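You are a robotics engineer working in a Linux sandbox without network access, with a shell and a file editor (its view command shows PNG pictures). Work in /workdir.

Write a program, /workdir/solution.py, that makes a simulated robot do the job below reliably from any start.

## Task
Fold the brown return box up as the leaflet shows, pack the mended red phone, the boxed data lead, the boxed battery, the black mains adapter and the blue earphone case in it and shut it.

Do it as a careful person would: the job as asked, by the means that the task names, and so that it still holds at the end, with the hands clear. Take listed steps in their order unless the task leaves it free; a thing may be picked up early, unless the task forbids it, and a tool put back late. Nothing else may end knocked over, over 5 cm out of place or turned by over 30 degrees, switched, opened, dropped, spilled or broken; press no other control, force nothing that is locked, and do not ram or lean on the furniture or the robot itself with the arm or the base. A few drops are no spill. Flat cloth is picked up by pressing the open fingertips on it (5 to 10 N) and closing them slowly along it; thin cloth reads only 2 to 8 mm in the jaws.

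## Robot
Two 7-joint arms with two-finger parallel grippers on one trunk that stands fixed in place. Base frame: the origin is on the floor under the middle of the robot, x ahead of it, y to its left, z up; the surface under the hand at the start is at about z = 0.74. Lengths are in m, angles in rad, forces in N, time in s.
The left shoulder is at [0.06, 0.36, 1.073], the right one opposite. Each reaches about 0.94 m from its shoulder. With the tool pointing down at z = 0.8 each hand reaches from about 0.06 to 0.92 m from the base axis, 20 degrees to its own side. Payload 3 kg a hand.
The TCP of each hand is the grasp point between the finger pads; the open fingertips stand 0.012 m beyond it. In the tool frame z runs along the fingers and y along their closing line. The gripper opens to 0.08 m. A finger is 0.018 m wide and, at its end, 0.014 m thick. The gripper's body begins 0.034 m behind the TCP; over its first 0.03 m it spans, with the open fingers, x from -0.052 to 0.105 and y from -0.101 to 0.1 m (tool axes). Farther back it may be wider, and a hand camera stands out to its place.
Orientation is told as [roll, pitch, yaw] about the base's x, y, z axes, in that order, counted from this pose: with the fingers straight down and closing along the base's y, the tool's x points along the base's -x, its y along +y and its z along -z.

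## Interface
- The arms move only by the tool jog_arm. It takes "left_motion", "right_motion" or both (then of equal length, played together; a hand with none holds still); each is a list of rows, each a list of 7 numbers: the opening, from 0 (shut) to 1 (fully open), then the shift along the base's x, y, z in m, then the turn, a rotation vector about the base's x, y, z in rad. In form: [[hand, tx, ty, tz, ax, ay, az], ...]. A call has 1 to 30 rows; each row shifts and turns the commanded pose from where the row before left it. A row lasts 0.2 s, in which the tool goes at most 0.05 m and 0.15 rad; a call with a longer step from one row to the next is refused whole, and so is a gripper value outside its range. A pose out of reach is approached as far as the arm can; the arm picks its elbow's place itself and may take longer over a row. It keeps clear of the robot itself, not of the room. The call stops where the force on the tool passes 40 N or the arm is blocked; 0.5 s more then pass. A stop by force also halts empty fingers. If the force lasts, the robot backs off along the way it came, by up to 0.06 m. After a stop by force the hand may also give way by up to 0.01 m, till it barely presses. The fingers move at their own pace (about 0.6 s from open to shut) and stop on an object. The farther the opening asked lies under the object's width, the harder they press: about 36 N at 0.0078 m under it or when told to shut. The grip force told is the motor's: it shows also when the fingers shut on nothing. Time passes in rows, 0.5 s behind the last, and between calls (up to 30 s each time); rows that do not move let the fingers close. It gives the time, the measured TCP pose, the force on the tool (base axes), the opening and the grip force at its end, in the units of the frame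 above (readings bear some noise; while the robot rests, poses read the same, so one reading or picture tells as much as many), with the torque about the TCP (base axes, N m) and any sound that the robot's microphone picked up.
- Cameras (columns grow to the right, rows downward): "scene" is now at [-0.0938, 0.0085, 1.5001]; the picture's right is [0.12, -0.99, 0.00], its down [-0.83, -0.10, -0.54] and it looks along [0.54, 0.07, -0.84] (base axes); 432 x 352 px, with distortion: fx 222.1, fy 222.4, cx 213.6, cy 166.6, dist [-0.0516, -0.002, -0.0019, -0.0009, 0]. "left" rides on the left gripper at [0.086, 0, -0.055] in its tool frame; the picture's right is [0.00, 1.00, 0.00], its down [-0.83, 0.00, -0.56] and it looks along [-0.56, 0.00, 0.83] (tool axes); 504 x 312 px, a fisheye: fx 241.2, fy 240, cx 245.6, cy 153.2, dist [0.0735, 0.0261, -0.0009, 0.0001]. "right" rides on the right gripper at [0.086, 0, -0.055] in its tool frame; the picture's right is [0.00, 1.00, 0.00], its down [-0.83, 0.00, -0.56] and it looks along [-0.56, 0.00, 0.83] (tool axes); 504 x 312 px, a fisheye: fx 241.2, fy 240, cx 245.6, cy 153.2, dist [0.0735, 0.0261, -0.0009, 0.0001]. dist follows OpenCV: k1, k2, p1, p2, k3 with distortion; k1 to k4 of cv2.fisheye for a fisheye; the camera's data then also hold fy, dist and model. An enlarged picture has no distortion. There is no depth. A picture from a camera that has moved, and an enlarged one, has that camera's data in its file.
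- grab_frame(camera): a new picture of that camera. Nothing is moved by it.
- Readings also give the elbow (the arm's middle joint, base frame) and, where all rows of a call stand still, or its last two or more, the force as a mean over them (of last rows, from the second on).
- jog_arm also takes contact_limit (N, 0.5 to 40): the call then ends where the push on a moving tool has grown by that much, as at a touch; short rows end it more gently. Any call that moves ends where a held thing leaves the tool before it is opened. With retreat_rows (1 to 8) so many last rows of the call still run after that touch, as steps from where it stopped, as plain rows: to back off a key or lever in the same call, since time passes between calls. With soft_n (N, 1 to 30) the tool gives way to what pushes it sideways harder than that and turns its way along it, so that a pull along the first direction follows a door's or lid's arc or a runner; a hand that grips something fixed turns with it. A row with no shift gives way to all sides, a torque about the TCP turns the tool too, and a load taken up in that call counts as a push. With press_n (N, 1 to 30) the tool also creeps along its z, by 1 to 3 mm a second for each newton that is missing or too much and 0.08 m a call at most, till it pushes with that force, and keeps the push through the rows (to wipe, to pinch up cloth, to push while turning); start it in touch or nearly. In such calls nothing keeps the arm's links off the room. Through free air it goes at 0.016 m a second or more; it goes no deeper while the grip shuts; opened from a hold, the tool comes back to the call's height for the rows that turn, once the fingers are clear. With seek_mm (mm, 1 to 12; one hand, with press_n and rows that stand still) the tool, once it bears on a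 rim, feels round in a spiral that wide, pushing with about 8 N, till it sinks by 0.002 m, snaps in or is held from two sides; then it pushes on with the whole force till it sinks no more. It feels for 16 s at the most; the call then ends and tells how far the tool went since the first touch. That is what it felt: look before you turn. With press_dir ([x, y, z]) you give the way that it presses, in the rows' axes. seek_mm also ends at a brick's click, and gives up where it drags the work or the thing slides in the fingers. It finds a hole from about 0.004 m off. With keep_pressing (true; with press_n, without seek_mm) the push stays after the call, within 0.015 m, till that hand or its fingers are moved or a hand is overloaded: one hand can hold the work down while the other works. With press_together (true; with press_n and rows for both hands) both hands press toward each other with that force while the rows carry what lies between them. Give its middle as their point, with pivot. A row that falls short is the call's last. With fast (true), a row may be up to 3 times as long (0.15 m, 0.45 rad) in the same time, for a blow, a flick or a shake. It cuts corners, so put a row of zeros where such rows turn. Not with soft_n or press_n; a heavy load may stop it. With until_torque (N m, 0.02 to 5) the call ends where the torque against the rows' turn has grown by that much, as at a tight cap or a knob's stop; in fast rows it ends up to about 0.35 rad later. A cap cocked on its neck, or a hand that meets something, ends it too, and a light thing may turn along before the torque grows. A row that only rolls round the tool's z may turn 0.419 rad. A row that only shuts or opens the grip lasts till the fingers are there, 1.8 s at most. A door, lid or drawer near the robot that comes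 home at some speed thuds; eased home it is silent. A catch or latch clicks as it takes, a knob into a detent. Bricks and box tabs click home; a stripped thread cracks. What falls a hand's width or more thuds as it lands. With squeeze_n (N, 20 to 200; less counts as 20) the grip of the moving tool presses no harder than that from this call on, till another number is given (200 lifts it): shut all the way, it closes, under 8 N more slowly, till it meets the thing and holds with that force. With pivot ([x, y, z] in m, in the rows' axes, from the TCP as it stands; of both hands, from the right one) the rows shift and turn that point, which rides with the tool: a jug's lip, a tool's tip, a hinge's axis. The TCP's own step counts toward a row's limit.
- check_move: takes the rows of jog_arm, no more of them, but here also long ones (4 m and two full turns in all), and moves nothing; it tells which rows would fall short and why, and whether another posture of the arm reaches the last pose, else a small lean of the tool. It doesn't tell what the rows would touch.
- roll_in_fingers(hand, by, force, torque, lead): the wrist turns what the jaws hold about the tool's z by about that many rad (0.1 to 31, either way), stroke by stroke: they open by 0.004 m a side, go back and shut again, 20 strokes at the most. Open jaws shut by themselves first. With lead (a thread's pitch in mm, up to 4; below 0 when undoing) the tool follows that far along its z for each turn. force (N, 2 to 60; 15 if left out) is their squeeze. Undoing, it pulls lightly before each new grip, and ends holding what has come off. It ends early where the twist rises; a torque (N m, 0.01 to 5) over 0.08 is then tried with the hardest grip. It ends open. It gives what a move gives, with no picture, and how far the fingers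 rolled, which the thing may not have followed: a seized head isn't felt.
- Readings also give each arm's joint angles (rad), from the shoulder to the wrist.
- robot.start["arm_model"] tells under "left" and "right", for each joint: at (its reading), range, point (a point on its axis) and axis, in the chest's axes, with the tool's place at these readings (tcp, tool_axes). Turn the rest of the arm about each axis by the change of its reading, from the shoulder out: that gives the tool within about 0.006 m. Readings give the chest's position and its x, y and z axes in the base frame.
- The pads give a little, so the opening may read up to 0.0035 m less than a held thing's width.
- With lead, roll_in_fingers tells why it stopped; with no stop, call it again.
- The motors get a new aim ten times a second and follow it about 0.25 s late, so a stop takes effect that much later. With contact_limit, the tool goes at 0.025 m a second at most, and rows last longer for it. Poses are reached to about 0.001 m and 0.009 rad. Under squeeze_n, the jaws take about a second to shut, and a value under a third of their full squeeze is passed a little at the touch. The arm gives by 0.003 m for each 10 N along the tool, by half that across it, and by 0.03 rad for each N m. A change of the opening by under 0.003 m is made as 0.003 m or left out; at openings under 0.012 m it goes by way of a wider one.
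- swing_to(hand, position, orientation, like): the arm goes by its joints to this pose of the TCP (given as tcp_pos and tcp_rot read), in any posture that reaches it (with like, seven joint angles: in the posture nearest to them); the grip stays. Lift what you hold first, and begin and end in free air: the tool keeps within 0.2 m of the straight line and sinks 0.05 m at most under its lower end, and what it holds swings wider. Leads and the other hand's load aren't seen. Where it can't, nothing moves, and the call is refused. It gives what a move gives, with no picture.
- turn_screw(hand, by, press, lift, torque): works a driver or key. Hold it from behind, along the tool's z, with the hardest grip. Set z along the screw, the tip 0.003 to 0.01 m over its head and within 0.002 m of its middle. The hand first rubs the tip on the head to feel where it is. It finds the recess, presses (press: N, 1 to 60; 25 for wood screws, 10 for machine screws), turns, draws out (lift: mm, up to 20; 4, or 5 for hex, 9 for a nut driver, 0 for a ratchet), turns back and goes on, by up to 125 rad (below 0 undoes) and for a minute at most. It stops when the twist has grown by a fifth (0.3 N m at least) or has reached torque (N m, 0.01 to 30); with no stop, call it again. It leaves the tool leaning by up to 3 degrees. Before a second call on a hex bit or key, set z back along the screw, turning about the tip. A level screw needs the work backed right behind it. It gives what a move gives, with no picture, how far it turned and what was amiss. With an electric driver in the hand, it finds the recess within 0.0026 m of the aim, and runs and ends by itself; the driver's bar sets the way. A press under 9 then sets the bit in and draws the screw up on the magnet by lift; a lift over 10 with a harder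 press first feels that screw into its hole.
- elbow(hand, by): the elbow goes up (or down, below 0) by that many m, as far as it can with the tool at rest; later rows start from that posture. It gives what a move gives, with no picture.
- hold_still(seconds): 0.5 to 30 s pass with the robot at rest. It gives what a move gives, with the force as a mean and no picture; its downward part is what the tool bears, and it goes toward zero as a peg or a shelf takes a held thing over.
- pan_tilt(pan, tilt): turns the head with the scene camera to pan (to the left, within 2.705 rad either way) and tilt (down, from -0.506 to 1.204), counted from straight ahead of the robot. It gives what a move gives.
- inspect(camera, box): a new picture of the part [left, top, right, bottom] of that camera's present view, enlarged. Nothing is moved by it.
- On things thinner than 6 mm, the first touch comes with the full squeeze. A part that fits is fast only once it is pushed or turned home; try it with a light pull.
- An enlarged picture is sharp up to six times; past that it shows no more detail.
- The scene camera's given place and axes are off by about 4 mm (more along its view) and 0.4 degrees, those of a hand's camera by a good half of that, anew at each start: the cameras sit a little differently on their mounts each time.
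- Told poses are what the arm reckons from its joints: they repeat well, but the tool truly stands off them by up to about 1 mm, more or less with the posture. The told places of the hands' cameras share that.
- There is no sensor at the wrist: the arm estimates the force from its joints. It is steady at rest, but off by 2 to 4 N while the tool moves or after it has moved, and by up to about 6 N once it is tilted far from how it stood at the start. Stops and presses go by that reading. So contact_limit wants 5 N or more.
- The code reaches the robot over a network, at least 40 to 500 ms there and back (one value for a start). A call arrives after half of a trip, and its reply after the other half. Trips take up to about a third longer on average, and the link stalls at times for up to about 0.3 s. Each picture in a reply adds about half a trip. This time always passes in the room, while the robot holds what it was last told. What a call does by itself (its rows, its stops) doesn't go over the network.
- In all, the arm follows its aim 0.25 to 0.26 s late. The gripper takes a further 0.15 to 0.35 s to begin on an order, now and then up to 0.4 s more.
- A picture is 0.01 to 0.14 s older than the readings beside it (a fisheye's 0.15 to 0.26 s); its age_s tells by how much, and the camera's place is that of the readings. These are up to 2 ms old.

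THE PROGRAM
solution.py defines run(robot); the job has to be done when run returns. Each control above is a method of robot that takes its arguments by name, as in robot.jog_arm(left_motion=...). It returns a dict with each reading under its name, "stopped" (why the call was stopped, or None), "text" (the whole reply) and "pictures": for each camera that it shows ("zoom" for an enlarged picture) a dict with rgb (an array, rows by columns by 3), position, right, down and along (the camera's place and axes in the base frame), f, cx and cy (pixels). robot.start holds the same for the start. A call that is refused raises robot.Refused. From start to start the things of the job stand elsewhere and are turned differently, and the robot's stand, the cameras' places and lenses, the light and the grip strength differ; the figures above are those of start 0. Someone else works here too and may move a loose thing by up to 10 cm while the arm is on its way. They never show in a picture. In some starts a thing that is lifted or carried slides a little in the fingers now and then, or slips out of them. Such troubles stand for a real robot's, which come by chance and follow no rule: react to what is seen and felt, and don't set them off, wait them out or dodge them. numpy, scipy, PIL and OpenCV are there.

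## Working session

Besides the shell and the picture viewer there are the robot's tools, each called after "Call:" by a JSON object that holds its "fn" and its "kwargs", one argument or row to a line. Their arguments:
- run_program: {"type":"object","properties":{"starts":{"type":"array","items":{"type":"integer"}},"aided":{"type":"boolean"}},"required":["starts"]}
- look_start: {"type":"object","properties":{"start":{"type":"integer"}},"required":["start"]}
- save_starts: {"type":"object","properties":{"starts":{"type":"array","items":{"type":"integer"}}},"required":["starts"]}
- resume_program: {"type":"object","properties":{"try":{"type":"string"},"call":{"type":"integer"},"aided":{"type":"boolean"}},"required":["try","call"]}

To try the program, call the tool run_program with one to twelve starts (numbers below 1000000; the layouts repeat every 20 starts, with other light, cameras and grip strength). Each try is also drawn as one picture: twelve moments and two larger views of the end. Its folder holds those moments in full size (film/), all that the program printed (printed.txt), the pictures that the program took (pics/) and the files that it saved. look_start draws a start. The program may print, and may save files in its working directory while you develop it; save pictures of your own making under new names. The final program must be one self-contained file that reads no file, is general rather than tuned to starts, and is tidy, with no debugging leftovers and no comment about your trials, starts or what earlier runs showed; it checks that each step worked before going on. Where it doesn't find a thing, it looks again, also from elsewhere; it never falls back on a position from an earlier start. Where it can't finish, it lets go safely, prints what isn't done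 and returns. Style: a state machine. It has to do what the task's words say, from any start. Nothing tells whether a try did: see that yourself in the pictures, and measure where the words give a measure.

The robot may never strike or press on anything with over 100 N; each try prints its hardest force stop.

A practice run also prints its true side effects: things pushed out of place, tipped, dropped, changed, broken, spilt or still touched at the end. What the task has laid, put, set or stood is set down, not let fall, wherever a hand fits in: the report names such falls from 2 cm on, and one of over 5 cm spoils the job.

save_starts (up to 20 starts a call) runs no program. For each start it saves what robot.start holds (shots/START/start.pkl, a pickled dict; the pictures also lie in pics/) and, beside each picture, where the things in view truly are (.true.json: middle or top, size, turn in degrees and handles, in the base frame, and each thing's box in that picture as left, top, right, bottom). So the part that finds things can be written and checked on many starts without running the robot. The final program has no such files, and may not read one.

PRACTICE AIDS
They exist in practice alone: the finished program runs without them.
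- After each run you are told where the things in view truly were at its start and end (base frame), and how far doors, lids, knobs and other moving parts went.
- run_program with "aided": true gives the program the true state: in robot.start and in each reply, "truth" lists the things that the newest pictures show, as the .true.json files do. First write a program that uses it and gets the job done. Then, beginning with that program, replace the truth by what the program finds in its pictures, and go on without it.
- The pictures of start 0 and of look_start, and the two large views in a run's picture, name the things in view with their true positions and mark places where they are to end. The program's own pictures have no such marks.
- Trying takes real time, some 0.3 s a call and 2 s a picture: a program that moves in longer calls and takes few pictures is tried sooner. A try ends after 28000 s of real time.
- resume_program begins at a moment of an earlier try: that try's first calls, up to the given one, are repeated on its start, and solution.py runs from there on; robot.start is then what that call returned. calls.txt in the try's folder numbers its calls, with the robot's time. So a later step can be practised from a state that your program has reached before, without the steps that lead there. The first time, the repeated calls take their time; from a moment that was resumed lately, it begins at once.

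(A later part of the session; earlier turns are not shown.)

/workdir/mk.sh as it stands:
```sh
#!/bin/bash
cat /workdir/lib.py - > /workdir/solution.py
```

Call:
{"fn": "run_program", "kwargs": {
  "starts": [0],
  "aided": true
}}

```text
start 0: the program ran to its end; ended at 24 s after 19 calls; force stops 0; side effects: return box is still touched; picture: runs/004_start0/film.png
truly, at the start (base frame, m): brown return box middle [0.434, 0.16, 0.741], turned 3.0 degrees; mended red phone middle [0.329, -0.192, 0.752], turned -90.0 degrees; brown return box inside top [0.434, 0.162, 0.743], turned 3.0 degrees; boxed data lead middle [0.404, -0.174, 0.752], turned -90.0 degrees; boxed battery middle [0.478, -0.212, 0.752], turned -90.0 degrees; black mains adapter middle [0.549, -0.168, 0.754], turned -90.0 degrees; blue earphone case middle [0.599, -0.23, 0.753], turned -90.0 degrees; box leaflet middle [0.789, 0.08, 0.873], turned -89.0 degrees; grey goods tray middle [0.461, -0.192, 0.744], turned -90.0 degrees; white charging lead middle [0.567, -0.31, 0.742]; brown return box right side middle [0.576, 0.167, 0.741], turned to 0.0 degrees (shut 90.0, open 0.0); black charging lead middle [0.567, -0.434, 0.742]; brown return box right front ear middle [0.581, 0.049, 0.741], turned to -0.0 degrees (shut 90.0, open 0.0); small flat plug middle [0.666, -0.284, 0.744], turned -90.0 degrees; wide plug middle [0.667, -0.336, 0.744], turned -90.0 degrees; brown return box right back ear middle [0.57, 0.284, 0.741], turned to 0.0 degrees (shut 90.0, open 0.0)
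truly, at the end (base frame, m): brown return box middle [0.434, 0.16, 0.741], turned 2.0 degrees; mended red phone middle [0.329, -0.192, 0.752], turned -90.0 degrees; brown return box inside top [0.434, 0.162, 0.743], turned 2.0 degrees; boxed data lead middle [0.404, -0.174, 0.752], turned -90.0 degrees; boxed battery middle [0.478, -0.212, 0.752], turned -90.0 degrees; black mains adapter middle [0.549, -0.168, 0.754], turned -90.0 degrees; blue earphone case middle [0.599, -0.23, 0.753], turned -90.0 degrees; brown return box right side middle [0.576, 0.166, 0.742], turned to 0.4 degrees (shut 90.0, open 0.0); brown return box back wall middle [0.429, 0.282, 0.741], turned to 0.0 degrees (shut 90.0, open 0.0); brown return box right front ear middle [0.581, 0.048, 0.742], turned to 0.0 degrees (shut 90.0, open 0.0); brown return box left back ear middle [0.287, 0.271, 0.742], turned to 0.0 degrees (shut 90.0, open 0.0); brown return box left side middle [0.292, 0.154, 0.742], turned to 0.0 degrees (shut 90.0, open 0.0); brown return box right back ear middle [0.571, 0.284, 0.742], turned to 0.0 degrees (shut 90.0, open 0.0); brown return box lid middle [0.423, 0.399, 0.741], turned to -0.0 degrees (shut 90.0, open 0.0); brown return box front wall middle [0.439, 0.038, 0.741], turned to -0.0 degrees (shut 90.0, open 0.0); box leaflet middle [0.789, 0.08, 0.873], turned -89.0 degrees
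truly, parts that move: brown return box right side turns from 90 (shut) to 0 (open) degrees: 0 at the start, 0 to 0.4 on the way, 0.4 at the end; brown return box right front ear turns from 90 (shut) to 0 (open) degrees: -0 at the start, -0 to -0 on the way, 0 at the end; brown return box right back ear turns from 90 (shut) to 0 (open) degrees: 0 at the start, 0 to 0 on the way, 0 at the end; brown return box back wall turns from 90 (shut) to 0 (open) degrees: -0 at the start, -0 to -0 on the way, 0 at the end; brown return box left back ear turns from 90 (shut) to 0 (open) degrees: 0 at the start, 0 to 0 on the way, 0 at the end; brown return box left side turns from 90 (shut) to 0 (open) degrees: 0 at the start, 0 to 0 on the way, 0 at the end; brown return box lid turns from 90 (shut) to 0 (open) degrees: 0 at the start, 0 to 0 on the way, -0 at the end; brown return box front wall turns from 90 (shut) to 0 (open) degrees: -0 at the start, -0 to -0 on the way, -0 at the end
 row's line, as far along as the tool got
  TEXT ["stopped in row 1 (left hand): the force on the tool changed by as much as was asked; the commanded pose now lies on the row's line, as far along as the tool got"]
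touch t=6.4  l [-0.019   0.0597  0.0184] F [-2.1881  0.3034  2.5   ] w 0.0 r [ 0.1954 -0.0305  0.1007] F [-0.6804  0.4325 -1.1   ] w 0.0
press t=8.0  l [-0.0192  0.0598  0.0173] F [-2.9345 -0.6625 14.1   ] w 0.0 r [ 0.1952 -0.0305  0.1007] F [-0.5805  0.4278 -1.1   ] w 0.0
  STOP stopped in row 8 (right hand): the force on the tool changed by as much as was asked; the commanded pose now lies on the row's line, as far along as the tool got
  TEXT ["stopped in row 8 (right hand): the force on the tool changed by as much as was asked; the commanded pose now lies on the row's line, as far along as the tool got"]
table t=12.1  l [-0.0191  0.0598  0.0173] F [-2.7206 -0.3723 14.    ] w 0.0 r [ 0.1947 -0.0302  0.0123] F [-0.3948  0.1187  0.    ] w 0.0
up t=13.0  l [-0.0191  0.0598  0.0173] F [-3.0249 -0.458  14.2   ] w 0.0 r [ 0.1959 -0.0303  0.0137] F [-0.9706  0.6464 -0.2   ] w 0.0
  STOP stopped in row 10 (right hand): the force on the tool changed by as much as was asked; the commanded pose now lies on the row's line, as far along as the tool got
  TEXT ["stopped in row 10 (right hand): the force on the tool changed by as much as was asked; the commanded pose now lies on the row's line, as far along as the tool got"]
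edge t=15.6  l [-0.0192  0.0596  0.0173] F [-3.6243 -0.4298 14.4   ] w 0.0 r [ 0.1806 -0.0304  0.0135] F [-1.1035 -0.0481 -1.5   ] w 0.0
    {} [([0.434, 0.16, 0.741], 2.0, 0)]
a5 t=16.9  l [-0.0192  0.0596  0.0173] F [-3.1484 -0.9527 14.4   ] w 0.0 r [ 0.1806 -0.0293  0.018 ] F [-2.0308 -0.605  -1.3   ] w 0.0
    {} [([0.434, 0.16, 0.741], 2.0, 0)]
a10 t=18.4  l [-0.0192  0.0596  0.0173] F [-3.139 -0.753 14.3  ] w 0.0 r [ 0.1792 -0.0305  0.0253] F [-0.6992  0.033  -1.1   ] w 0.0
    {} [([0.434, 0.16, 0.741], 2.0, 0)]
a20 t=20.1  l [-0.0192  0.0597  0.0173] F [-3.5244 -0.4345 14.5   ] w 0.0 r [ 0.1756 -0.0294  0.0343] F [-1.0224 -0.4523 -0.7   ] w 0.0
    {} [([0.434, 0.16, 0.741], 2.0, 0)]
a30 t=21.8  l [-0.0191  0.0597  0.0173] F [-2.9298 -0.5626 14.1   ] w 0.0 r [ 0.1723 -0.03    0.0437] F [-0.8707  0.6417 -0.8   ] w 0.0
    {} [([0.434, 0.16, 0.741], 2.0, 0)]
a45 t=23.9  l [-0.0191  0.0597  0.0173] F [-3.4009  0.0603 14.1   ] w 0.0 r [ 0.1617 -0.0298  0.0571] F [-0.9706  0.6464 -1.5   ] w 0.0
    {} [([0.434, 0.16, 0.741], 2.0, 0)]
```

```bash
cd /workdir; cat > lib.py <<'E'
import numpy as np, cv2, pickle, re
from scipy.spatial.transform import Rotation as Rot, Slerp
np.set_printoptions(precision=4,suppress=True,linewidth=200)
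R0=np.diag([-1.,1,-1])
rad=np.radians
def rx(a): return Rot.from_rotvec([rad(a),0,0]).as_matrix()
def ry(a): return Rot.from_rotvec([0,rad(a),0]).as_matrix()
def rz(a): return Rot.from_rotvec([0,0,rad(a)]).as_matrix()
def A(*x): return np.array(x,float)
def S(a): return np.sin(rad(a))
def C(a): return np.cos(rad(a))
HANDS=('left','right')
class Bot:
    def __init__(s,robot):
        s.robot=robot; s.T={}; s.take(robot.start)
        if not hasattr(s,'r'): s.wait()
        s.op={h:min(1,round(s.r[h+'_width']/0.08,2)) for h in HANDS}
        s.cmd={h:(s.pos(h),s.rot(h)) for h in HANDS}
        s.cam=None
    def take(s,r):
        if 'left_tcp_pos' in r: s.r=r
        for t in r.get('truth') or []: s.T[t['name'].replace('brown return box ','')]=t
        s.last=r
        extra=[l[:150] for l in r['text'].split('\n') if not l.startswith(('left','right','chest','head','clock','taken')) and 'times; it has' not in l and 'as much as was asked' not in l]
        if extra: print('  TEXT',extra)
        return r
    def pos(s,h): return np.array(s.r[h+'_tcp_pos'])
    def rot(s,h): return Rot.from_euler('xyz',s.r[h+'_tcp_rot']).as_matrix()@R0
    def force(s,h): return np.array(s.r[h+'_force'])
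    def sync(s,h): s.cmd[h]=(s.pos(h),s.rot(h))
    def rows(s,paths,step=0.04,turn=0.13):
        cur={h:s.cmd[h] for h in paths}; out={h:[] for h in paths}
        for k in range(max(len(p) for p in paths.values())):
            n=1; seg={}
            for h in paths:
                w=paths[h][min(k,len(paths[h])-1)]; p=cur[h][0] if w[0] is None else np.array(w[0],float); R=cur[h][1] if len(w)<2 or w[1] is None else w[1]
                if len(w)>2 and w[2] is not None: s.op[h]=w[2]
                d=p-cur[h][0]; v=Rot.from_matrix(R@cur[h][1].T).as_rotvec()
                n=max(n,int(np.ceil(np.linalg.norm(d)/step)),int(np.ceil(np.linalg.norm(v)/turn))); seg[h]=(d,v); cur[h]=(p,R)
            for h in paths: out[h]+=[[float(s.op[h]),*map(float,seg[h][0]/n),*map(float,seg[h][1]/n)]]*n
        return out
    def send(s,rows,**kw):
        r=s.take(s.robot.jog_arm(**{h+'_motion':v for h,v in rows.items()},**kw))
        for h,v in rows.items():
            p,R=s.cmd[h]; m=re.search(r'in row (\d+)',r['stopped'] or '')
            for i,x in enumerate(v):
                x=np.array(x)
                if m and i==int(m.group(1))-1:
                    d=x[1:4]; 
                    if d@d>0: p=p+d*((s.pos(h)-p)@d)/(d@d)
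                    break
                p=p+x[1:4]; R=Rot.from_rotvec(x[4:]).as_matrix()@R
            s.cmd[h]=(p,R)
            if r['stopped'] and 'as much as was asked' not in r['stopped'] or 'press_n' in kw or 'soft_n' in kw: s.sync(h)
        return r
    def move(s,left=None,right=None,step=0.04,turn=0.13,**kw):
        paths={h:p for h,p in(('left',left),('right',right)) if p is not None}
        rows=s.rows(paths,step,turn); n=len(next(iter(rows.values())))
        for i in range(0,n,30):
            r=s.send({h:v[i:i+30] for h,v in rows.items()},**kw)
            if r['stopped']: break
        return r
    def go(s,h,p=None,R=None,op=None,**kw): return s.move(**{h:[(p,R,op)]},**kw)
    def path(s,h,w,**kw): return s.move(**{h:w},**kw)
    def jog(s,h,rows,**kw): return s.send({h:[[s.op[h],*map(float,x)] for x in rows]},**kw)
    def snap(s,c='scene'): return s.take(s.robot.grab_frame(camera=c))['pictures'][c]
    def zoom(s,box,c='scene'): return s.take(s.robot.inspect(camera=c,box=[int(b) for b in box]))['pictures']['zoom']
    def wait(s,t=0.5): return s.take(s.robot.hold_still(seconds=t))
    def frame(s,c=None,yaw=None):
        if c is None:
            b=s.T['brown return box']; yaw=b['yaw']; c=b['centre']
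        s.c=A(*c[:2],0.74); s.yaw=yaw; s.Q=rz(yaw)
    def W(s,u,v,z): return s.c+s.Q@A(u,v,z)
    def B(s,p): return s.Q.T@(np.array(p)-s.c)
    def show(s,tag,h=None):
        t=''
        for k in ([h] if h else HANDS): t+=f" {k[0]} {np.round(s.B(s.pos(k))*1000,1)} e{np.round(s.Q.T@(s.pos(k)-s.cmd[k][0])*1000,1)} F{np.round(s.Q.T@s.force(k),1)} w{s.r[k+'_width']}"
        print(f"{tag} t={s.r['clock']}",re.sub(r' +',' ',t))
    def angles(s):
        tr=s.last.get('truth') or []
        b=[t for t in tr if t['name']=='brown return box']
        print('     ',{t['name'][17:]:t['now'] for t in tr if 'now' in t and abs(t['now'])>0.4},[(t['centre'],t['yaw'],t['tilt']) for t in b])
    def view(s,X,half=60):
        if s.cam is None: s.cam=s.robot.start['pictures'].get('scene') or s.snap()
        p=s.cam
        X=np.array(X)-p['position']; u=p['f']*(X@p['right'])/(X@p['along'])+p['cx']; v=p['f']*(X@p['down'])/(X@p['along'])+p['cy']
        z=s.zoom([max(0,u-half),max(0,v-half*.81),u+half,v+half*.81]); s.angles(); return z
E
./mk.sh <<'E'
def run(robot):
    b=Bot(robot); b.frame((0.434,0.16),2.7); Q=b.Q; W=b.W
    RL=Q@rx(-35)@R0; RR=Q@ry(6)@rz(90)@R0
    b.move(left=[(W(-0.04,0.06,0.20),RL,0)],right=[(W(0.145,-0.15,0.2),RR,1)])
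    b.move(left=[(W(-0.04,0.06,0.03),RL,0)],right=[(W(0.145,-0.03,0.04),RR,1)])
    b.go('left',W(-0.04,0.06,0.0),contact_limit=8,step=0.003); b.show('touch')
    b.jog('left',[[0]*6]*5,press_n=20,press_dir=[0,0,-1],keep_pressing=True); b.show('press')
    b.go('right',W(0.145,-0.03,0.0),contact_limit=5,step=0.003); b.show('table')
    z=b.B(b.cmd['right'][0])[2]
    b.go('right',W(0.12,-0.03,z),contact_limit=9,step=0.002); b.show('edge')
    b.view(W(0.1,0,0))
    p=b.B(b.cmd['right'][0]); r=0.0615
    for a in (0,3,6,10,20,30):
        b.go('right',W(p[0]-r*(1-C(a))-0.002,-0.03,p[2]+r*S(a)),step=0.003); b.show(f'a{a}'); b.angles()
    b.view(W(0.1,0,0))
E
cat > last.sh <<'E'
#!/bin/bash
ls -d /workdir/runs/* | sort -V | tail -1
E
chmod +x last.sh
```

```text
(no output)
```

Call:
{"fn": "run_program", "kwargs": {
  "starts": [0],
  "aided": true
}}

```text
start 0: the program ran to its end; ended at 21 s after 14 calls; force stops 0; side effects: return box lid is still touched; picture: runs/005_start0/film.png
truly, at the start (base frame, m): brown return box middle [0.434, 0.16, 0.741], turned 3.0 degrees; mended red phone middle [0.329, -0.192, 0.752], turned -90.0 degrees; brown return box inside top [0.434, 0.162, 0.743], turned 3.0 degrees; boxed data lead middle [0.404, -0.174, 0.752], turned -90.0 degrees; boxed battery middle [0.478, -0.212, 0.752], turned -90.0 degrees; black mains adapter middle [0.549, -0.168, 0.754], turned -90.0 degrees; blue earphone case middle [0.599, -0.23, 0.753], turned -90.0 degrees; box leaflet middle [0.789, 0.08, 0.873], turned -89.0 degrees; grey goods tray middle [0.461, -0.192, 0.744], turned -90.0 degrees; white charging lead middle [0.567, -0.31, 0.742]; brown return box right side middle [0.576, 0.167, 0.741],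 turned to 0.0 degrees (shut 90.0, open 0.0); black charging lead middle [0.567, -0.434, 0.742]; brown return box right front ear middle [0.581, 0.049, 0.741], turned to -0.0 degrees (shut 90.0, open 0.0); small flat plug middle [0.666, -0.284, 0.744], turned -90.0 degrees; wide plug middle [0.667, -0.336, 0.744], turned -90.0 degrees; brown return box right back ear middle [0.57, 0.284, 0.741], turned to 0.0 degrees (shut 90.0, open 0.0)
truly, at the end (base frame, m): brown return box middle [0.434, 0.16, 0.742], turned 3.0 degrees; mended red phone middle [0.329, -0.192, 0.752], turned -90.0 degrees; brown return box inside top [0.434, 0.162, 0.743], turned 3.0 degrees; boxed data lead middle [0.404, -0.174, 0.752], turned -90.0 degrees; boxed battery middle [0.478, -0.212, 0.752], turned -90.0 degrees; black mains adapter middle [0.549, -0.168, 0.754], turned -90.0 degrees; blue earphone case middle [0.599, -0.23, 0.753], turned -90.0 degrees; brown return box right side middle [0.576, 0.167, 0.742], turned to -0.0 degrees (shut 90.0, open 0.0); brown return box back wall middle [0.428, 0.282, 0.741], turned to -0.0 degrees (shut 90.0, open 0.0); brown return box right front ear middle [0.581, 0.049, 0.742], turned to 0.0 degrees (shut 90.0, open 0.0); brown return box left back ear middle [0.287, 0.271, 0.742], turned to -0.0 degrees (shut 90.0, open 0.0); brown return box left side middle [0.292, 0.154, 0.742], turned to 0.0 degrees (shut 90.0, open 0.0); brown return box right back ear middle [0.57, 0.284, 0.742], turned to 0.0 degrees (shut 90.0, open 0.0); brown return box front wall middle [0.44, 0.038, 0.742], turned to 0.0 degrees (shut 90.0, open 0.0); brown return box wall top middle [0.441, 0.004, 0.742], turned to -0.0 degrees (shut 90.0, open 0.0); brown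 return box lid middle [0.423, 0.399, 0.741], turned to 0.0 degrees (shut 90.0, open 0.0)
truly, parts that move: brown return box right side turns from 90 (shut) to 0 (open) degrees: 0 at the start, 0 to 0 on the way, -0 at the end; brown return box right front ear turns from 90 (shut) to 0 (open) degrees: -0 at the start, -0 to -0 on the way, 0 at the end; brown return box right back ear turns from 90 (shut) to 0 (open) degrees: 0 at the start, 0 to 0 on the way, 0 at the end; brown return box back wall turns from 90 (shut) to 0 (open) degrees: -0 at the start, -0 to -0 on the way, -0 at the end; brown return box left back ear turns from 90 (shut) to 0 (open) degrees: 0 at the start, 0 to 0 on the way, -0 at the end; brown return box left side turns from 90 (shut) to 0 (open) degrees: 0 at the start, 0 to 0 on the way, 0 at the end; brown return box wall top turns from 90 (shut) to 0 (open) degrees: -0 at the start, -0 to -0 on the way, -0 at the end; brown return box front wall turns from 90 (shut) to 0 (open) degrees: -0 at the start, -0 to -0 on the way, 0 at the end
touch t=6.4  l [-40.1 60.1 27.6] e[-0.1 0.1 0. ] F[-1. 0.1 -0.8] w0.0 r [144.7 -30.4 39.2] e[-0.3 -0.4 -0.8] F[-1.4 -0. -0.4] w0.08
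press t=8.0  l [-39.7 59.3 23.4] e[0. 0. 0.] F[-0.4 -4. 16.5] w0.0 r [144.6 -30.5 39.3] e[-0.4 -0.5 -0.7] F[-1.3 -0. -0.3] w0.08
table t=10.6  l [-39.8 59.3 22.7] e[-0.1 0. -0.7] F[-0.9 -4.7 18.9] w0.0 r [144. -30. 17.8] e[-1. -0. 0.] F[-1.6 -0.2 -1. ] w0.08
edge t=13.2  l [-39.8 59.3 22.6] e[-0.1 0. -0.8] F[-0.7 -4.7 18.9] w0.0 r [133.4 -30.9 18.9] e[ 0. -0.9 1.1] F[-1.5 0.5 0. ] w0.08
      {} [([0.434, 0.16, 0.742], 3.0, 0)]
a0 t=14.2  l [-39.8 59.3 22.6] e[-0.1 0. -0.8] F[-0.8 -4.4 18.8] w0.0 r [132.1 -30.8 18.8] e[ 0.7 -0.8 1. ] F[ 1. -0.7 2.3] w0.08
      {} [([0.434, 0.16, 0.742], 3.0, 0)]
a3 t=15.3  l [-39.8 59.3 22.6] e[-0.1 0. -0.8] F[-0.9 -4.4 18.9] w0.0 r [131.1 -30.8 20.3] e[-0.2 -0.8 -0.7] F[-0.9 -0.1 -0.3] w0.08
      {} [([0.434, 0.16, 0.742], 3.0, 0)]
a6 t=16.3  l [-39.8 59.3 22.6] e[-0.1 0. -0.8] F[-0.9 -4.6 18.9] w0.0 r [131. -31.3 23.4] e[-0.1 -1.3 -0.8] F[-0.2 0.2 -1.8] w0.08
      {} [([0.434, 0.16, 0.742], 3.0, 0)]
a10 t=17.4  l [-39.8 59.3 22.6] e[-0.1 0. -0.8] F[-1. -4.8 19.1] w0.0 r [130.3 -30.9 28. ] e[-0.2 -0.9 -0.5] F[ 0.4 -0. -1. ] w0.08
      {} [([0.434, 0.16, 0.742], 3.0, 0)]
a20 t=18.8  l [-39.8 59.4 22.6] e[-0.1 0.1 -0.8] F[-0.9 -4.3 18.7] w0.0 r [127.2 -30.9 38.8] e[-0.5 -0.9 -0. ] F[-0.5 -1.1 -1.9] w0.08
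      {} [([0.434, 0.16, 0.742], 3.0, 0)]
a30 t=20.3  l [-39.8 59.4 22.6] e[-0.1 0.1 -0.8] F[-0.9 -4.4 19. ] w0.0 r [123.4 -31.3 48.3] e[ 0.2 -1.3 -0.3] F[-1.2 -0.6 -0.5] w0.08
      {} [([0.434, 0.16, 0.742], 3.0, 0)]
      {} [([0.434, 0.16, 0.742], 3.0, 0)]
```

```bash
cd /workdir; ./mk.sh <<'E'
def run(robot):
    b=Bot(robot); b.frame((0.434,0.16),2.7); Q=b.Q; W=b.W
    RL=Q@R0
    b.move(left=[(W(-0.04,0.06,0.20),RL,1)],right=[(W(0.1,-0.3,0.25),Q@rz(90)@R0,0)])
    b.go('left',W(-0.04,0.06,0.025))
    b.go('left',W(-0.04,0.06,0.0),contact_limit=8,step=0.003); b.show('touch')
    b.jog('left',[[0]*6]*5+[[*(Q@A(-0.005,0,0)),0,0,0]]*4,press_n=8,press_dir=[0,0,-1]); b.show('drag')
    b.jog('left',[[0]*6]*5,press_n=20,press_dir=[0,0,-1],keep_pressing=True); b.show('press')
    b.view(W(0.0,0,0)); b.frame(None); b.frame(b.c,2.7)
    RR=Q@rz(90)@R0
    b.path('right',[(W(0.195,-0.1,0.1),RR,0),(W(0.195,-0.03,0.025),)])
    b.go('right',W(0.195,-0.03,0.0),contact_limit=5,step=0.003); b.show('table')
    z=b.B(b.cmd['right'][0])[2]
    b.go('right',W(0.195,-0.03,z-0.001)); b.show('press')
    b.go('right',W(0.187,-0.03,z-0.001),step=0.002); b.show('edge')
    b.go('right',W(0.185,-0.03,z-0.001),step=0.002); b.show('edge')
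    b.go('right',W(0.184,-0.03,z-0.001),step=0.002); b.show('edge')
    b.view(W(0.1,0,0))
    p=b.B(b.cmd['right'][0]); r=0.0615
    for a in (2,4,7,10,20,30):
        b.go('right',W(p[0]-r*(1-C(a)),-0.03,p[2]+r*S(a)),step=0.003); b.show(f'a{a}'); b.angles()
    b.view(W(0.1,0,0))
E
```

```text
(no output)
```

Call:
{"fn": "run_program", "kwargs": {
  "starts": [0],
  "aided": true
}}

```text
start 0: the program ran to its end; ended at 27 s after 20 calls; force stops 0; side effects: return box is still touched; return box back is still touched; return box right side is still touched; picture: runs/006_start0/film.png
truly, at the start (base frame, m): brown return box middle [0.434, 0.16, 0.741], turned 3.0 degrees; mended red phone middle [0.329, -0.192, 0.752], turned -90.0 degrees; brown return box inside top [0.434, 0.162, 0.743], turned 3.0 degrees; boxed data lead middle [0.404, -0.174, 0.752], turned -90.0 degrees; boxed battery middle [0.478, -0.212, 0.752], turned -90.0 degrees; black mains adapter middle [0.549, -0.168, 0.754], turned -90.0 degrees; blue earphone case middle [0.599, -0.23, 0.753], turned -90.0 degrees; box leaflet middle [0.789, 0.08, 0.873], turned -89.0 degrees; grey goods tray middle [0.461, -0.192, 0.744], turned -90.0 degrees; white charging lead middle [0.567, -0.31, 0.742]; brown return box right side middle [0.576, 0.167, 0.741], turned to 0.0 degrees (shut 90.0, open 0.0); black charging lead middle [0.567, -0.434, 0.742]; brown return box right front ear middle [0.581, 0.049, 0.741], turned to -0.0 degrees (shut 90.0, open 0.0); small flat plug middle [0.666, -0.284, 0.744], turned -90.0 degrees; wide plug middle [0.667, -0.336, 0.744], turned -90.0 degrees; brown return box right back ear middle [0.57, 0.284, 0.741], turned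 to 0.0 degrees (shut 90.0, open 0.0)
truly, at the end (base frame, m): brown return box middle [0.424, 0.159, 0.741], turned 2.0 degrees; mended red phone middle [0.329, -0.192, 0.752], turned -90.0 degrees; brown return box inside top [0.424, 0.16, 0.743], turned 2.0 degrees; boxed data lead middle [0.404, -0.174, 0.752], turned -90.0 degrees; boxed battery middle [0.478, -0.212, 0.752], turned -90.0 degrees; black mains adapter middle [0.549, -0.168, 0.754], turned -90.0 degrees; blue earphone case middle [0.599, -0.23, 0.753], turned -90.0 degrees; brown return box right side middle [0.563, 0.164, 0.756], turned to 28.2 degrees (shut 90.0, open 0.0); brown return box back wall middle [0.419, 0.281, 0.741], turned to 0.0 degrees (shut 90.0, open 0.0); brown return box right front ear middle [0.567, 0.047, 0.756], turned to 0.0 degrees (shut 90.0, open 0.0); brown return box left back ear middle [0.278, 0.271, 0.742], turned to 0.0 degrees (shut 90.0, open 0.0); brown return box left side middle [0.282, 0.153, 0.742], turned to 0.0 degrees (shut 90.0, open 0.0); brown return box right back ear middle [0.558, 0.282, 0.756], turned to 0.0 degrees (shut 90.0, open 0.0); brown return box lid middle [0.415, 0.398, 0.741], turned to 0.0 degrees (shut 90.0, open 0.0); brown return box front wall middle [0.429, 0.037, 0.742], turned to -0.0 degrees (shut 90.0, open 0.0); box leaflet middle [0.79, 0.08, 0.873], turned -89.0 degrees
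truly, parts that move: brown return box right side turns from 90 (shut) to 0 (open) degrees: 0 at the start, 0 to 28.2 on the way, 28.2 at the end; brown return box right front ear turns from 90 (shut) to 0 (open) degrees: -0 at the start, -0 to -0 on the way, 0 at the end; brown return box right back ear turns from 90 (shut) to 0 (open) degrees: 0 at the start, 0 to 0 on the way, 0 at the end; brown return box back wall turns from 90 (shut) to 0 (open) degrees: -0 at the start, -0 to -0 on the way, 0 at the end; brown return box left back ear turns from 90 (shut) to 0 (open) degrees: 0 at the start, 0 to 0 on the way, 0 at the end; brown return box left side turns from 90 (shut) to 0 (open) degrees: 0 at the start, 0 to 0 on the way, 0 at the end; brown return box lid turns from 90 (shut) to 0 (open) degrees: 0 at the start, 0 to 0 on the way, 0 at the end; brown return box front wall turns from 90 (shut) to 0 (open) degrees: -0 at the start, -0 to -0 on the way, -0 at the end
touch t=6.6  l [-39.8 60.3 15.3] e[0.2 0.3 0. ] F[-0.5 0.6 0.8] w0.08 r [ 99.7 -300.5 250.4] e[-0.3 -0.5 0.4] F[-2.4 0.3 -0.7] w0.0
drag t=9.2  l [-58.1 59.9 15.2] e[0. 0. 0.] F[ 4.9 -0.2 6.9] w0.08 r [ 99.7 -300.5 250.4] e[-0.3 -0.5 0.4] F[-2.3 0.1 -0.7] w0.0
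press t=10.8  l [-58.2 59.9 15. ] e[0. 0. 0.] F[ 1.3 0.5 22.5] w0.08 r [ 99.3 -300.6 250.5] e[-0.7 -0.6 0.5] F[-2.3 0.1 -0.7] w0.0
      {} [([0.425, 0.159, 0.741], 2.0, 0)]
table t=15.8  l [-49.2 60.5 15. ] e[0. 0. 0.] F[ 1.9 0.4 19.7] w0.08 r [194.2 -30.6 12.5] e[-0.8 -0.6 0. ] F[-1.2 1.1 -0.3] w0.0
press t=16.7  l [-49.2 60.5 15. ] e[0. 0. 0.] F[ 2. 0.3 19.3] w0.08 r [194.4 -30.6 12.1] e[-0.6 -0.6 0.6] F[-1.8 -0.1 0.6] w0.0
edge t=18.1  l [-49.2 60.5 15. ] e[0. 0. 0.] F[ 2.3 0.2 18.8] w0.08 r [187. -31.1 12.1] e[ 0. -1.1 0.6] F[0.4 0.7 0.5] w0.0
edge t=19.0  l [-49.2 60.5 15. ] e[0. 0. 0.] F[ 1.8 0.5 19.4] w0.08 r [185.4 -31.2 11.8] e[ 0.4 -1.2 0.3] F[ 2. -0.3 0.3] w0.0
edge t=19.9  l [-49.2 60.5 15. ] e[0. 0. 0.] F[ 1.9 0.3 19.3] w0.08 r [185.1 -31.2 11.9] e[ 1.1 -1.2 0.4] F[ 4.9 -0.7 0. ] w0.0
      {} [([0.425, 0.159, 0.741], 2.0, 0)]
a2 t=21.0  l [-49.2 60.4 15. ] e[-0. -0.1 0. ] F[ 1.5 0.2 19.5] w0.08 r [184.8 -31.3 13.3] e[ 0.9 -1.3 -0.3] F[ 6. 0.6 -1. ] w0.0
      {'right side': 1.1} [([0.425, 0.159, 0.741], 2.0, 0)]
a4 t=21.8  l [-49.2 60.4 15. ] e[-0. -0.1 0. ] F[ 1.5 0.2 19.6] w0.08 r [184.8 -31.5 14.9] e[ 1. -1.5 -0.9] F[ 4.4 -0.5 -1.3] w0.0
      {'right side': 2.7} [([0.425, 0.159, 0.741], 2.0, 0)]
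a7 t=22.9  l [-49.3 60.4 15. ] e[-0.1 -0.1 0. ] F[ 1.2 0.3 19.9] w0.08 r [184.4 -31.4 17.8] e[ 0.9 -1.4 -1.2] F[ 5.7 0.1 -2.4] w0.0
      {'right side': 5.3} [([0.425, 0.159, 0.741], 2.0, 0)]
a10 t=23.9  l [-49.4 60.4 15. ] e[-0.2 -0.1 0. ] F[ 1. 0.2 19.6] w0.08 r [184. -31.9 19.8] e[ 0.9 -1.9 -2.4] F[ 5. 0.5 -3. ] w0.0
      {'right side': 7.5} [([0.425, 0.159, 0.741], 2.0, 0)]
a20 t=25.4  l [-49.6 60.3 15. ] e[-0.4 -0.2 0. ] F[ 0.4 -0.1 20.1] w0.08 r [181.9 -32.3 30.5] e[ 1.6 -2.3 -2. ] F[ 4.9 -1.1 -3.9] w0.0
      {'right side': 17.5} [([0.424, 0.159, 0.741], 2.0, 0)]
a30 t=26.9  l [-49.6 60.3 15. ] e[-0.4 -0.2 0. ] F[ 0.3 -0.1 20. ] w0.08 r [177.4 -32.2 41. ] e[ 1.6 -2.2 -1.2] F[ 6.7 -0.1 -2. ] w0.0
      {'right side': 28.1} [([0.424, 0.159, 0.741], 2.0, 0)]
      {'right side': 28.1} [([0.424, 0.159, 0.741], 2.0, 0)]
```

```bash
cd /workdir; ./mk.sh <<'E'
def run(robot):
    b=Bot(robot); b.frame((0.4245,0.159),2.2); Q=b.Q; W=b.W
    b.snap()
    RR=Q@rz(90)@R0
    r=0.0615; h=0.1115
    b.path('right',[(W(h+r*C(a)+0.0125,-0.03,0.0105+r*S(a)),) for a in (35,40,45)],step=0.005); b.show('45'); b.angles()
    b.path('right',[(W(h+r*C(45)+0.02,-0.03,0.065),),(W(h+r*C(45)+0.02,-0.03,0.10),)],step=0.01); b.show('rel'); b.angles()
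    for i in range(3): b.wait(2); b.angles()
    b.view(W(0.1,0,0))
    # left hand out of the way but still pressing
    RR=Q@R0
    b.go('left',W(-0.05,0.06,0.03)); b.go('left',W(-0.07,0.06,0.02)); b.go('left',W(-0.07,0.06,0.0),contact_limit=8,step=0.003)
    b.jog('left',[[0]*6]*5,press_n=20,press_dir=[0,0,-1],keep_pressing=True); b.show('press')
    b.go('right',W(0.19,-0.03,0.10),RR)
    def tip(a,rr=0.05):
        # upper inner corner side of the finger bears on the wall's top edge (a<90) ; tip bears on the face (a>=90)
        if a<=90: return W(h+r*C(a)+0.0015*S(a)+0.009,-0.03,max(0.0135,0.0015+r*S(a)+0.012-0.012))
        return W(h+rr*C(a)+0.0015+0.008,-0.03,0.0015+rr*S(a)+0.012)
    for top in (70,90,105,120,135,150):
        b.go('right',W(0.19,-0.03,0.10)); b.go('right',W(0.19,-0.03,0.018)); b.angles()
        b.path('right',[(tip(a),) for a in range(20,top+1,5)],step=0.01); b.show(f'a{top}'); b.angles()
        p=b.B(b.cmd['right'][0])
        b.path('right',[(W(p[0]+0.01,-0.03,p[2]+0.005),),(W(p[0]+0.03,-0.03,0.09),)],step=0.01); b.angles()
        b.wait(3); b.angles()
    b.view(W(0.1,0,0))
E
```

```text
(no output)
```

Call:
{"fn": "resume_program", "kwargs": {
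  "try": "runs/006_start0",
  "call": 19,
  "aided": true
}}

```text
start 0: the program ran to its end; ended at 123 s after 44 calls; force stops 0; side effects: return box is still touched; return box back is still touched; picture: runs/007_start0/film.png
truly, at the start (base frame, m): brown return box middle [0.434, 0.16, 0.741], turned 3.0 degrees; mended red phone middle [0.329, -0.192, 0.752], turned -90.0 degrees; brown return box inside top [0.434, 0.162, 0.743], turned 3.0 degrees; boxed data lead middle [0.404, -0.174, 0.752], turned -90.0 degrees; boxed battery middle [0.478, -0.212, 0.752], turned -90.0 degrees; black mains adapter middle [0.549, -0.168, 0.754], turned -90.0 degrees; blue earphone case middle [0.599, -0.23, 0.753], turned -90.0 degrees; box leaflet middle [0.789, 0.08, 0.873], turned -89.0 degrees; grey goods tray middle [0.461, -0.192, 0.744], turned -90.0 degrees; white charging lead middle [0.567, -0.31, 0.742]; brown return box right side middle [0.576, 0.167, 0.741], turned to 0.0 degrees (shut 90.0, open 0.0); black charging lead middle [0.567, -0.434, 0.742]; brown return box right front ear middle [0.581, 0.049, 0.741], turned to -0.0 degrees (shut 90.0, open 0.0); small flat plug middle [0.666, -0.284, 0.744], turned -90.0 degrees; wide plug middle [0.667, -0.336, 0.744], turned -90.0 degrees; brown return box right back ear middle [0.57, 0.284, 0.741], turned to 0.0 degrees (shut 90.0, open 0.0)
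truly, at the end (base frame, m): brown return box middle [0.424, 0.158, 0.741], turned 2.0 degrees; mended red phone middle [0.329, -0.192, 0.752], turned -90.0 degrees; brown return box inside top [0.424, 0.16, 0.743], turned 2.0 degrees; boxed data lead middle [0.404, -0.174, 0.752], turned -90.0 degrees; boxed battery middle [0.478, -0.212, 0.752], turned -90.0 degrees; black mains adapter middle [0.549, -0.168, 0.754], turned -90.0 degrees; blue earphone case middle [0.599, -0.23, 0.753], turned -90.0 degrees; brown return box right side middle [0.543, 0.163, 0.771], turned to 75.4 degrees (shut 90.0, open 0.0); brown return box left back ear middle [0.277, 0.27, 0.742], turned to 0.0 degrees (shut 90.0, open 0.0); brown return box back wall middle [0.419, 0.281, 0.741], turned to -0.0 degrees (shut 90.0, open 0.0); brown return box left side middle [0.282, 0.153, 0.742], turned to 0.0 degrees (shut 90.0, open 0.0); brown return box right front ear middle [0.549, 0.046, 0.771], turned to -3.4 degrees (shut 90.0, open 0.0); brown return box right back ear middle [0.54, 0.281, 0.771], turned to -3.4 degrees (shut 90.0, open 0.0); brown return box front wall middle [0.428, 0.036, 0.742], turned to -0.0 degrees (shut 90.0, open 0.0); brown return box wall top middle [0.43, 0.002, 0.742], turned to -0.0 degrees (shut 90.0, open 0.0); brown return box lid middle [0.414, 0.397, 0.741], turned to 0.0 degrees (shut 90.0, open 0.0)
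truly, parts that move: brown return box right side turns from 90 (shut) to 0 (open) degrees: 0 at the start, 0 to 142.1 on the way, 75.4 at the end; brown return box right front ear turns from 90 (shut) to 0 (open) degrees: -0 at the start, -13.5 to -0 on the way, -3.4 at the end; brown return box right back ear turns from 90 (shut) to 0 (open) degrees: 0 at the start, -13.5 to 0 on the way, -3.4 at the end; brown return box back wall turns from 90 (shut) to 0 (open) degrees: -0 at the start, -0 to -0 on the way, -0 at the end; brown return box left back ear turns from 90 (shut) to 0 (open) degrees: 0 at the start, 0 to 0 on the way, 0 at the end; brown return box left side turns from 90 (shut) to 0 (open) degrees: 0 at the start, 0 to 0 on the way, 0 at the end; brown return box lid turns from 90 (shut) to 0 (open) degrees: 0 at the start, 0 to 0 on the way, 0 at the end; brown return box front wall turns from 90 (shut) to 0 (open) degrees: -0 at the start, -0 to -0 on the way, -0 at the end
': 17.8} [([0.423, 0.159, 0.741], 2.0, 0)]
a70 t=52.3  l [-71.6 60.8 15. ] e[ 0.1 -0. 0. ] F[-3.7 2.6 17.6] w0.08 r [143.8 -30.1 63.9] e[ 0.9 -0.1 4.6] F[ 4.7 -1.4 1.7] w0.0
      {'right side': 67.7} [([0.423, 0.159, 0.741], 2.0, 0)]
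      {'right side': 31.5} [([0.423, 0.159, 0.741], 2.0, 0)]
      {'right side': 31.5} [([0.423, 0.159, 0.741], 2.0, 0)]
      {'right side': 31.5} [([0.424, 0.159, 0.741], 2.0, 0)]
a90 t=63.9  l [-71.6 60.7 14.9] e[ 0.1 -0.1 -0.1] F[-2. 4.1 21. ] w0.08 r [121. -29.3 66.1] e[-1. 0.7 3.1] F[ 2.1 -0.8 0.3] w0.0
      {'right side': 89.8} [([0.424, 0.159, 0.741], 2.0, 0)]
      {'right side': 43.7} [([0.424, 0.159, 0.741], 2.0, 0)]
      {'right side': 43.7} [([0.424, 0.159, 0.741], 2.0, 0)]
      {'right side': 43.7} [([0.424, 0.159, 0.741], 2.0, 0)]
a105 t=76.0  l [-71.5 60.7 14.9] e[ 0.2 -0.1 -0.1] F[-2.5 3.2 21.2] w0.08 r [106.5 -29.4 65.3] e[-1.5 0.6 3.5] F[ 3.1 -0.5 0. ] w0.0
      {'right side': 105.3} [([0.424, 0.159, 0.741], 2.0, 0)]
      {'right side': 51.9} [([0.424, 0.159, 0.741], 2.0, 0)]
      {'right side': 51.9} [([0.424, 0.159, 0.741], 2.0, 0)]
      {'right side': 51.9} [([0.424, 0.158, 0.741], 2.0, 0)]
a120 t=88.9  l [-71.5 60.6 14.9] e[ 0.2 -0.2 -0.1] F[-2.2 3.5 21.1] w0.08 r [ 94.2 -29.2 60.8] e[-1.8 0.8 4. ] F[ 1.3 -0.7 0.7] w0.0
      {'right side': 119.3} [([0.424, 0.158, 0.741], 2.0, 0)]
      {'right side': 59.7} [([0.424, 0.158, 0.741], 2.0, 0)]
      {'right side': 59.7} [([0.424, 0.158, 0.741], 2.0, 0)]
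      {'right side': 59.7} [([0.424, 0.158, 0.741], 2.0, 0)]
a135 t=102.4  l [-71.5 60.6 14.9] e[ 0.2 -0.2 -0.1] F[-2.1 3.2 20.5] w0.08 r [ 83.3 -29. 53.2] e[-2.3 1. 4.3] F[ 0.8 -0.3 2. ] w0.0
      {'right side': 134.0} [([0.424, 0.158, 0.741], 2.0, 0)]
      {'right side': 67.9} [([0.424, 0.158, 0.741], 2.0, 0)]
      {'right side': 67.9} [([0.424, 0.158, 0.741], 2.0, 0)]
      {'right side': 67.9} [([0.424, 0.158, 0.741], 2.0, 0)]
a150 t=116.7  l [-71.5 60.6 14.9] e[ 0.2 -0.2 -0.1] F[-2.3 3.4 21.2] w0.08 r [ 77.7 -28.5 47.5] e[-0. 1.5 9. ] F[ 4.1 -0.3 8.6] w0.0
      {'right side': 142.1, 'right front ear': -13.5, 'right back ear': -13.5} [([0.424, 0.158, 0.741], 2.0, 0)]
      {'right side': 75.4, 'right front ear': -3.4, 'right back ear': -3.4} [([0.424, 0.158, 0.741], 2.0, 0)]
      {'right side': 75.4, 'right front ear': -3.4, 'right back ear': -3.4} [([0.424, 0.158, 0.741], 2.0, 0)]
      {'right side': 75.4, 'right front ear': -3.4, 'right back ear': -3.4} [([0.424, 0.158, 0.741], 2.0, 0)]
```

```bash
cd /workdir; cat >> lib.py <<'E'
    def M(s,u,v,z): return s.W(u/1000,v/1000,z/1000)
    def ori(s,cam,lean=0,roll=0):
        # cam: direction of the camera side in the box frame (deg); lean: away from the camera side; roll about the horizontal camera direction
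        return s.Q@rz(cam-180)@rx(-roll)@ry(lean)@R0
    def here(s,h): return s.B(s.cmd[h][0])*1000
    def hold(s,h,u,v,R,op=1,n=25,z=16):
        s.go(h,s.M(u,v,z+12),R,op)
        s.go(h,s.M(u,v,z-10),contact_limit=7,step=0.004)
        s.jog(h,[[0]*6]*4,press_n=n,press_dir=[0,0,-1],keep_pressing=True); s.show('hold',h)
    def fix(s):
        t=s.T['brown return box']; yaw=t['yaw']
        s.frame(t['centre'],yaw)
E
./mk.sh <<'E'
def run(robot):
    b=Bot(robot); b.frame((0.434,0.16),2.7); M=b.M
    b.move(left=[(A(0.45,0.45,1.0),b.ori(-90,20),0)],right=[(M(0,0,150),b.ori(180),1)])
    b.hold('right',0,0,b.ori(180),n=8)
    b.view(M(0,50,0),90)
    b.jog('right',[[-0.005,0,0,0,0,0]]*10,press_n=8,press_dir=[0,0,-1]); b.show('drag','right'); b.angles()
    b.jog('right',[[0,0,0,0,0,0.03]]*6,press_n=8,press_dir=[0,0,-1]); b.show('turn','right'); b.angles()
    b.jog('right',[[0,0,0,0,0,-0.03]]*7,press_n=8,press_dir=[0,0,-1]); b.show('turn','right'); b.angles()
    b.go('right',b.cmd['right'][0]+A(0,0,0.02)); b.view(M(0,50,0),90); b.fix()
    b.hold('right',30,-70,b.ori(180))
    for sg in (1,-1):
        R=b.ori(-90,20)
        b.path('left',[(M(sg*195,60,130),R,0),(M(sg*195,0,30),)]); b.show('over','left')
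        if sg>0: b.go('left',M(sg*195,0,5),contact_limit=5,step=0.003); b.show('table','left'); z=b.here('left')[2]-0.5
        else: z=9; b.go('left',M(sg*195,0,z))
        b.go('left',M(sg*178,0,z),contact_limit=6,step=0.002); b.show('edge','left')
        u=sg*b.here('left')[0]-2.5; r=61.5
        b.path('left',[(M(sg*(u-r*(1-C(a))),0,z+r*S(a)),) for a in (0,0,2,5,9,14,20,26,32)],step=0.008); b.show('lift','left'); b.angles()
        w=[]
        for a in range(40,101,10): w.append((M(sg*(111.5+r*C(a)+1.5+13),(a-30),1.5+r*S(a)+14-(a-30)/70*14),))
        for a in range(110,151,10): w.append((M(sg*(111.5+48*C(a)+1.5*S(a)+12),70,1.5+48*S(a)-1.5*C(a)+14),))
        b.path('left',w,step=0.012); b.show('fold','left'); b.angles()
        for a in (155,160,165,170):
            b.go('left',M(sg*(111.5+48*C(a)+1.5*S(a)+12),70,1.5+48*S(a)-1.5*C(a)+14),step=0.004); b.show(f'fold{a}','left'); b.angles()
            if b.force('left')[2]>22: break
        b.view(M(0,50,0),70)
        b.path('left',[(M(sg*(111.5+48*C(a)+1.5*S(a)+12),70,1.5+48*S(a)-1.5*C(a)+14),) for a in (150,135,120,105)]+[(M(sg*135,70,70),),(M(sg*150,70,130),)],step=0.015)
        b.view(M(0,50,0),70); b.fix()
E
```

```text
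(no output)
```

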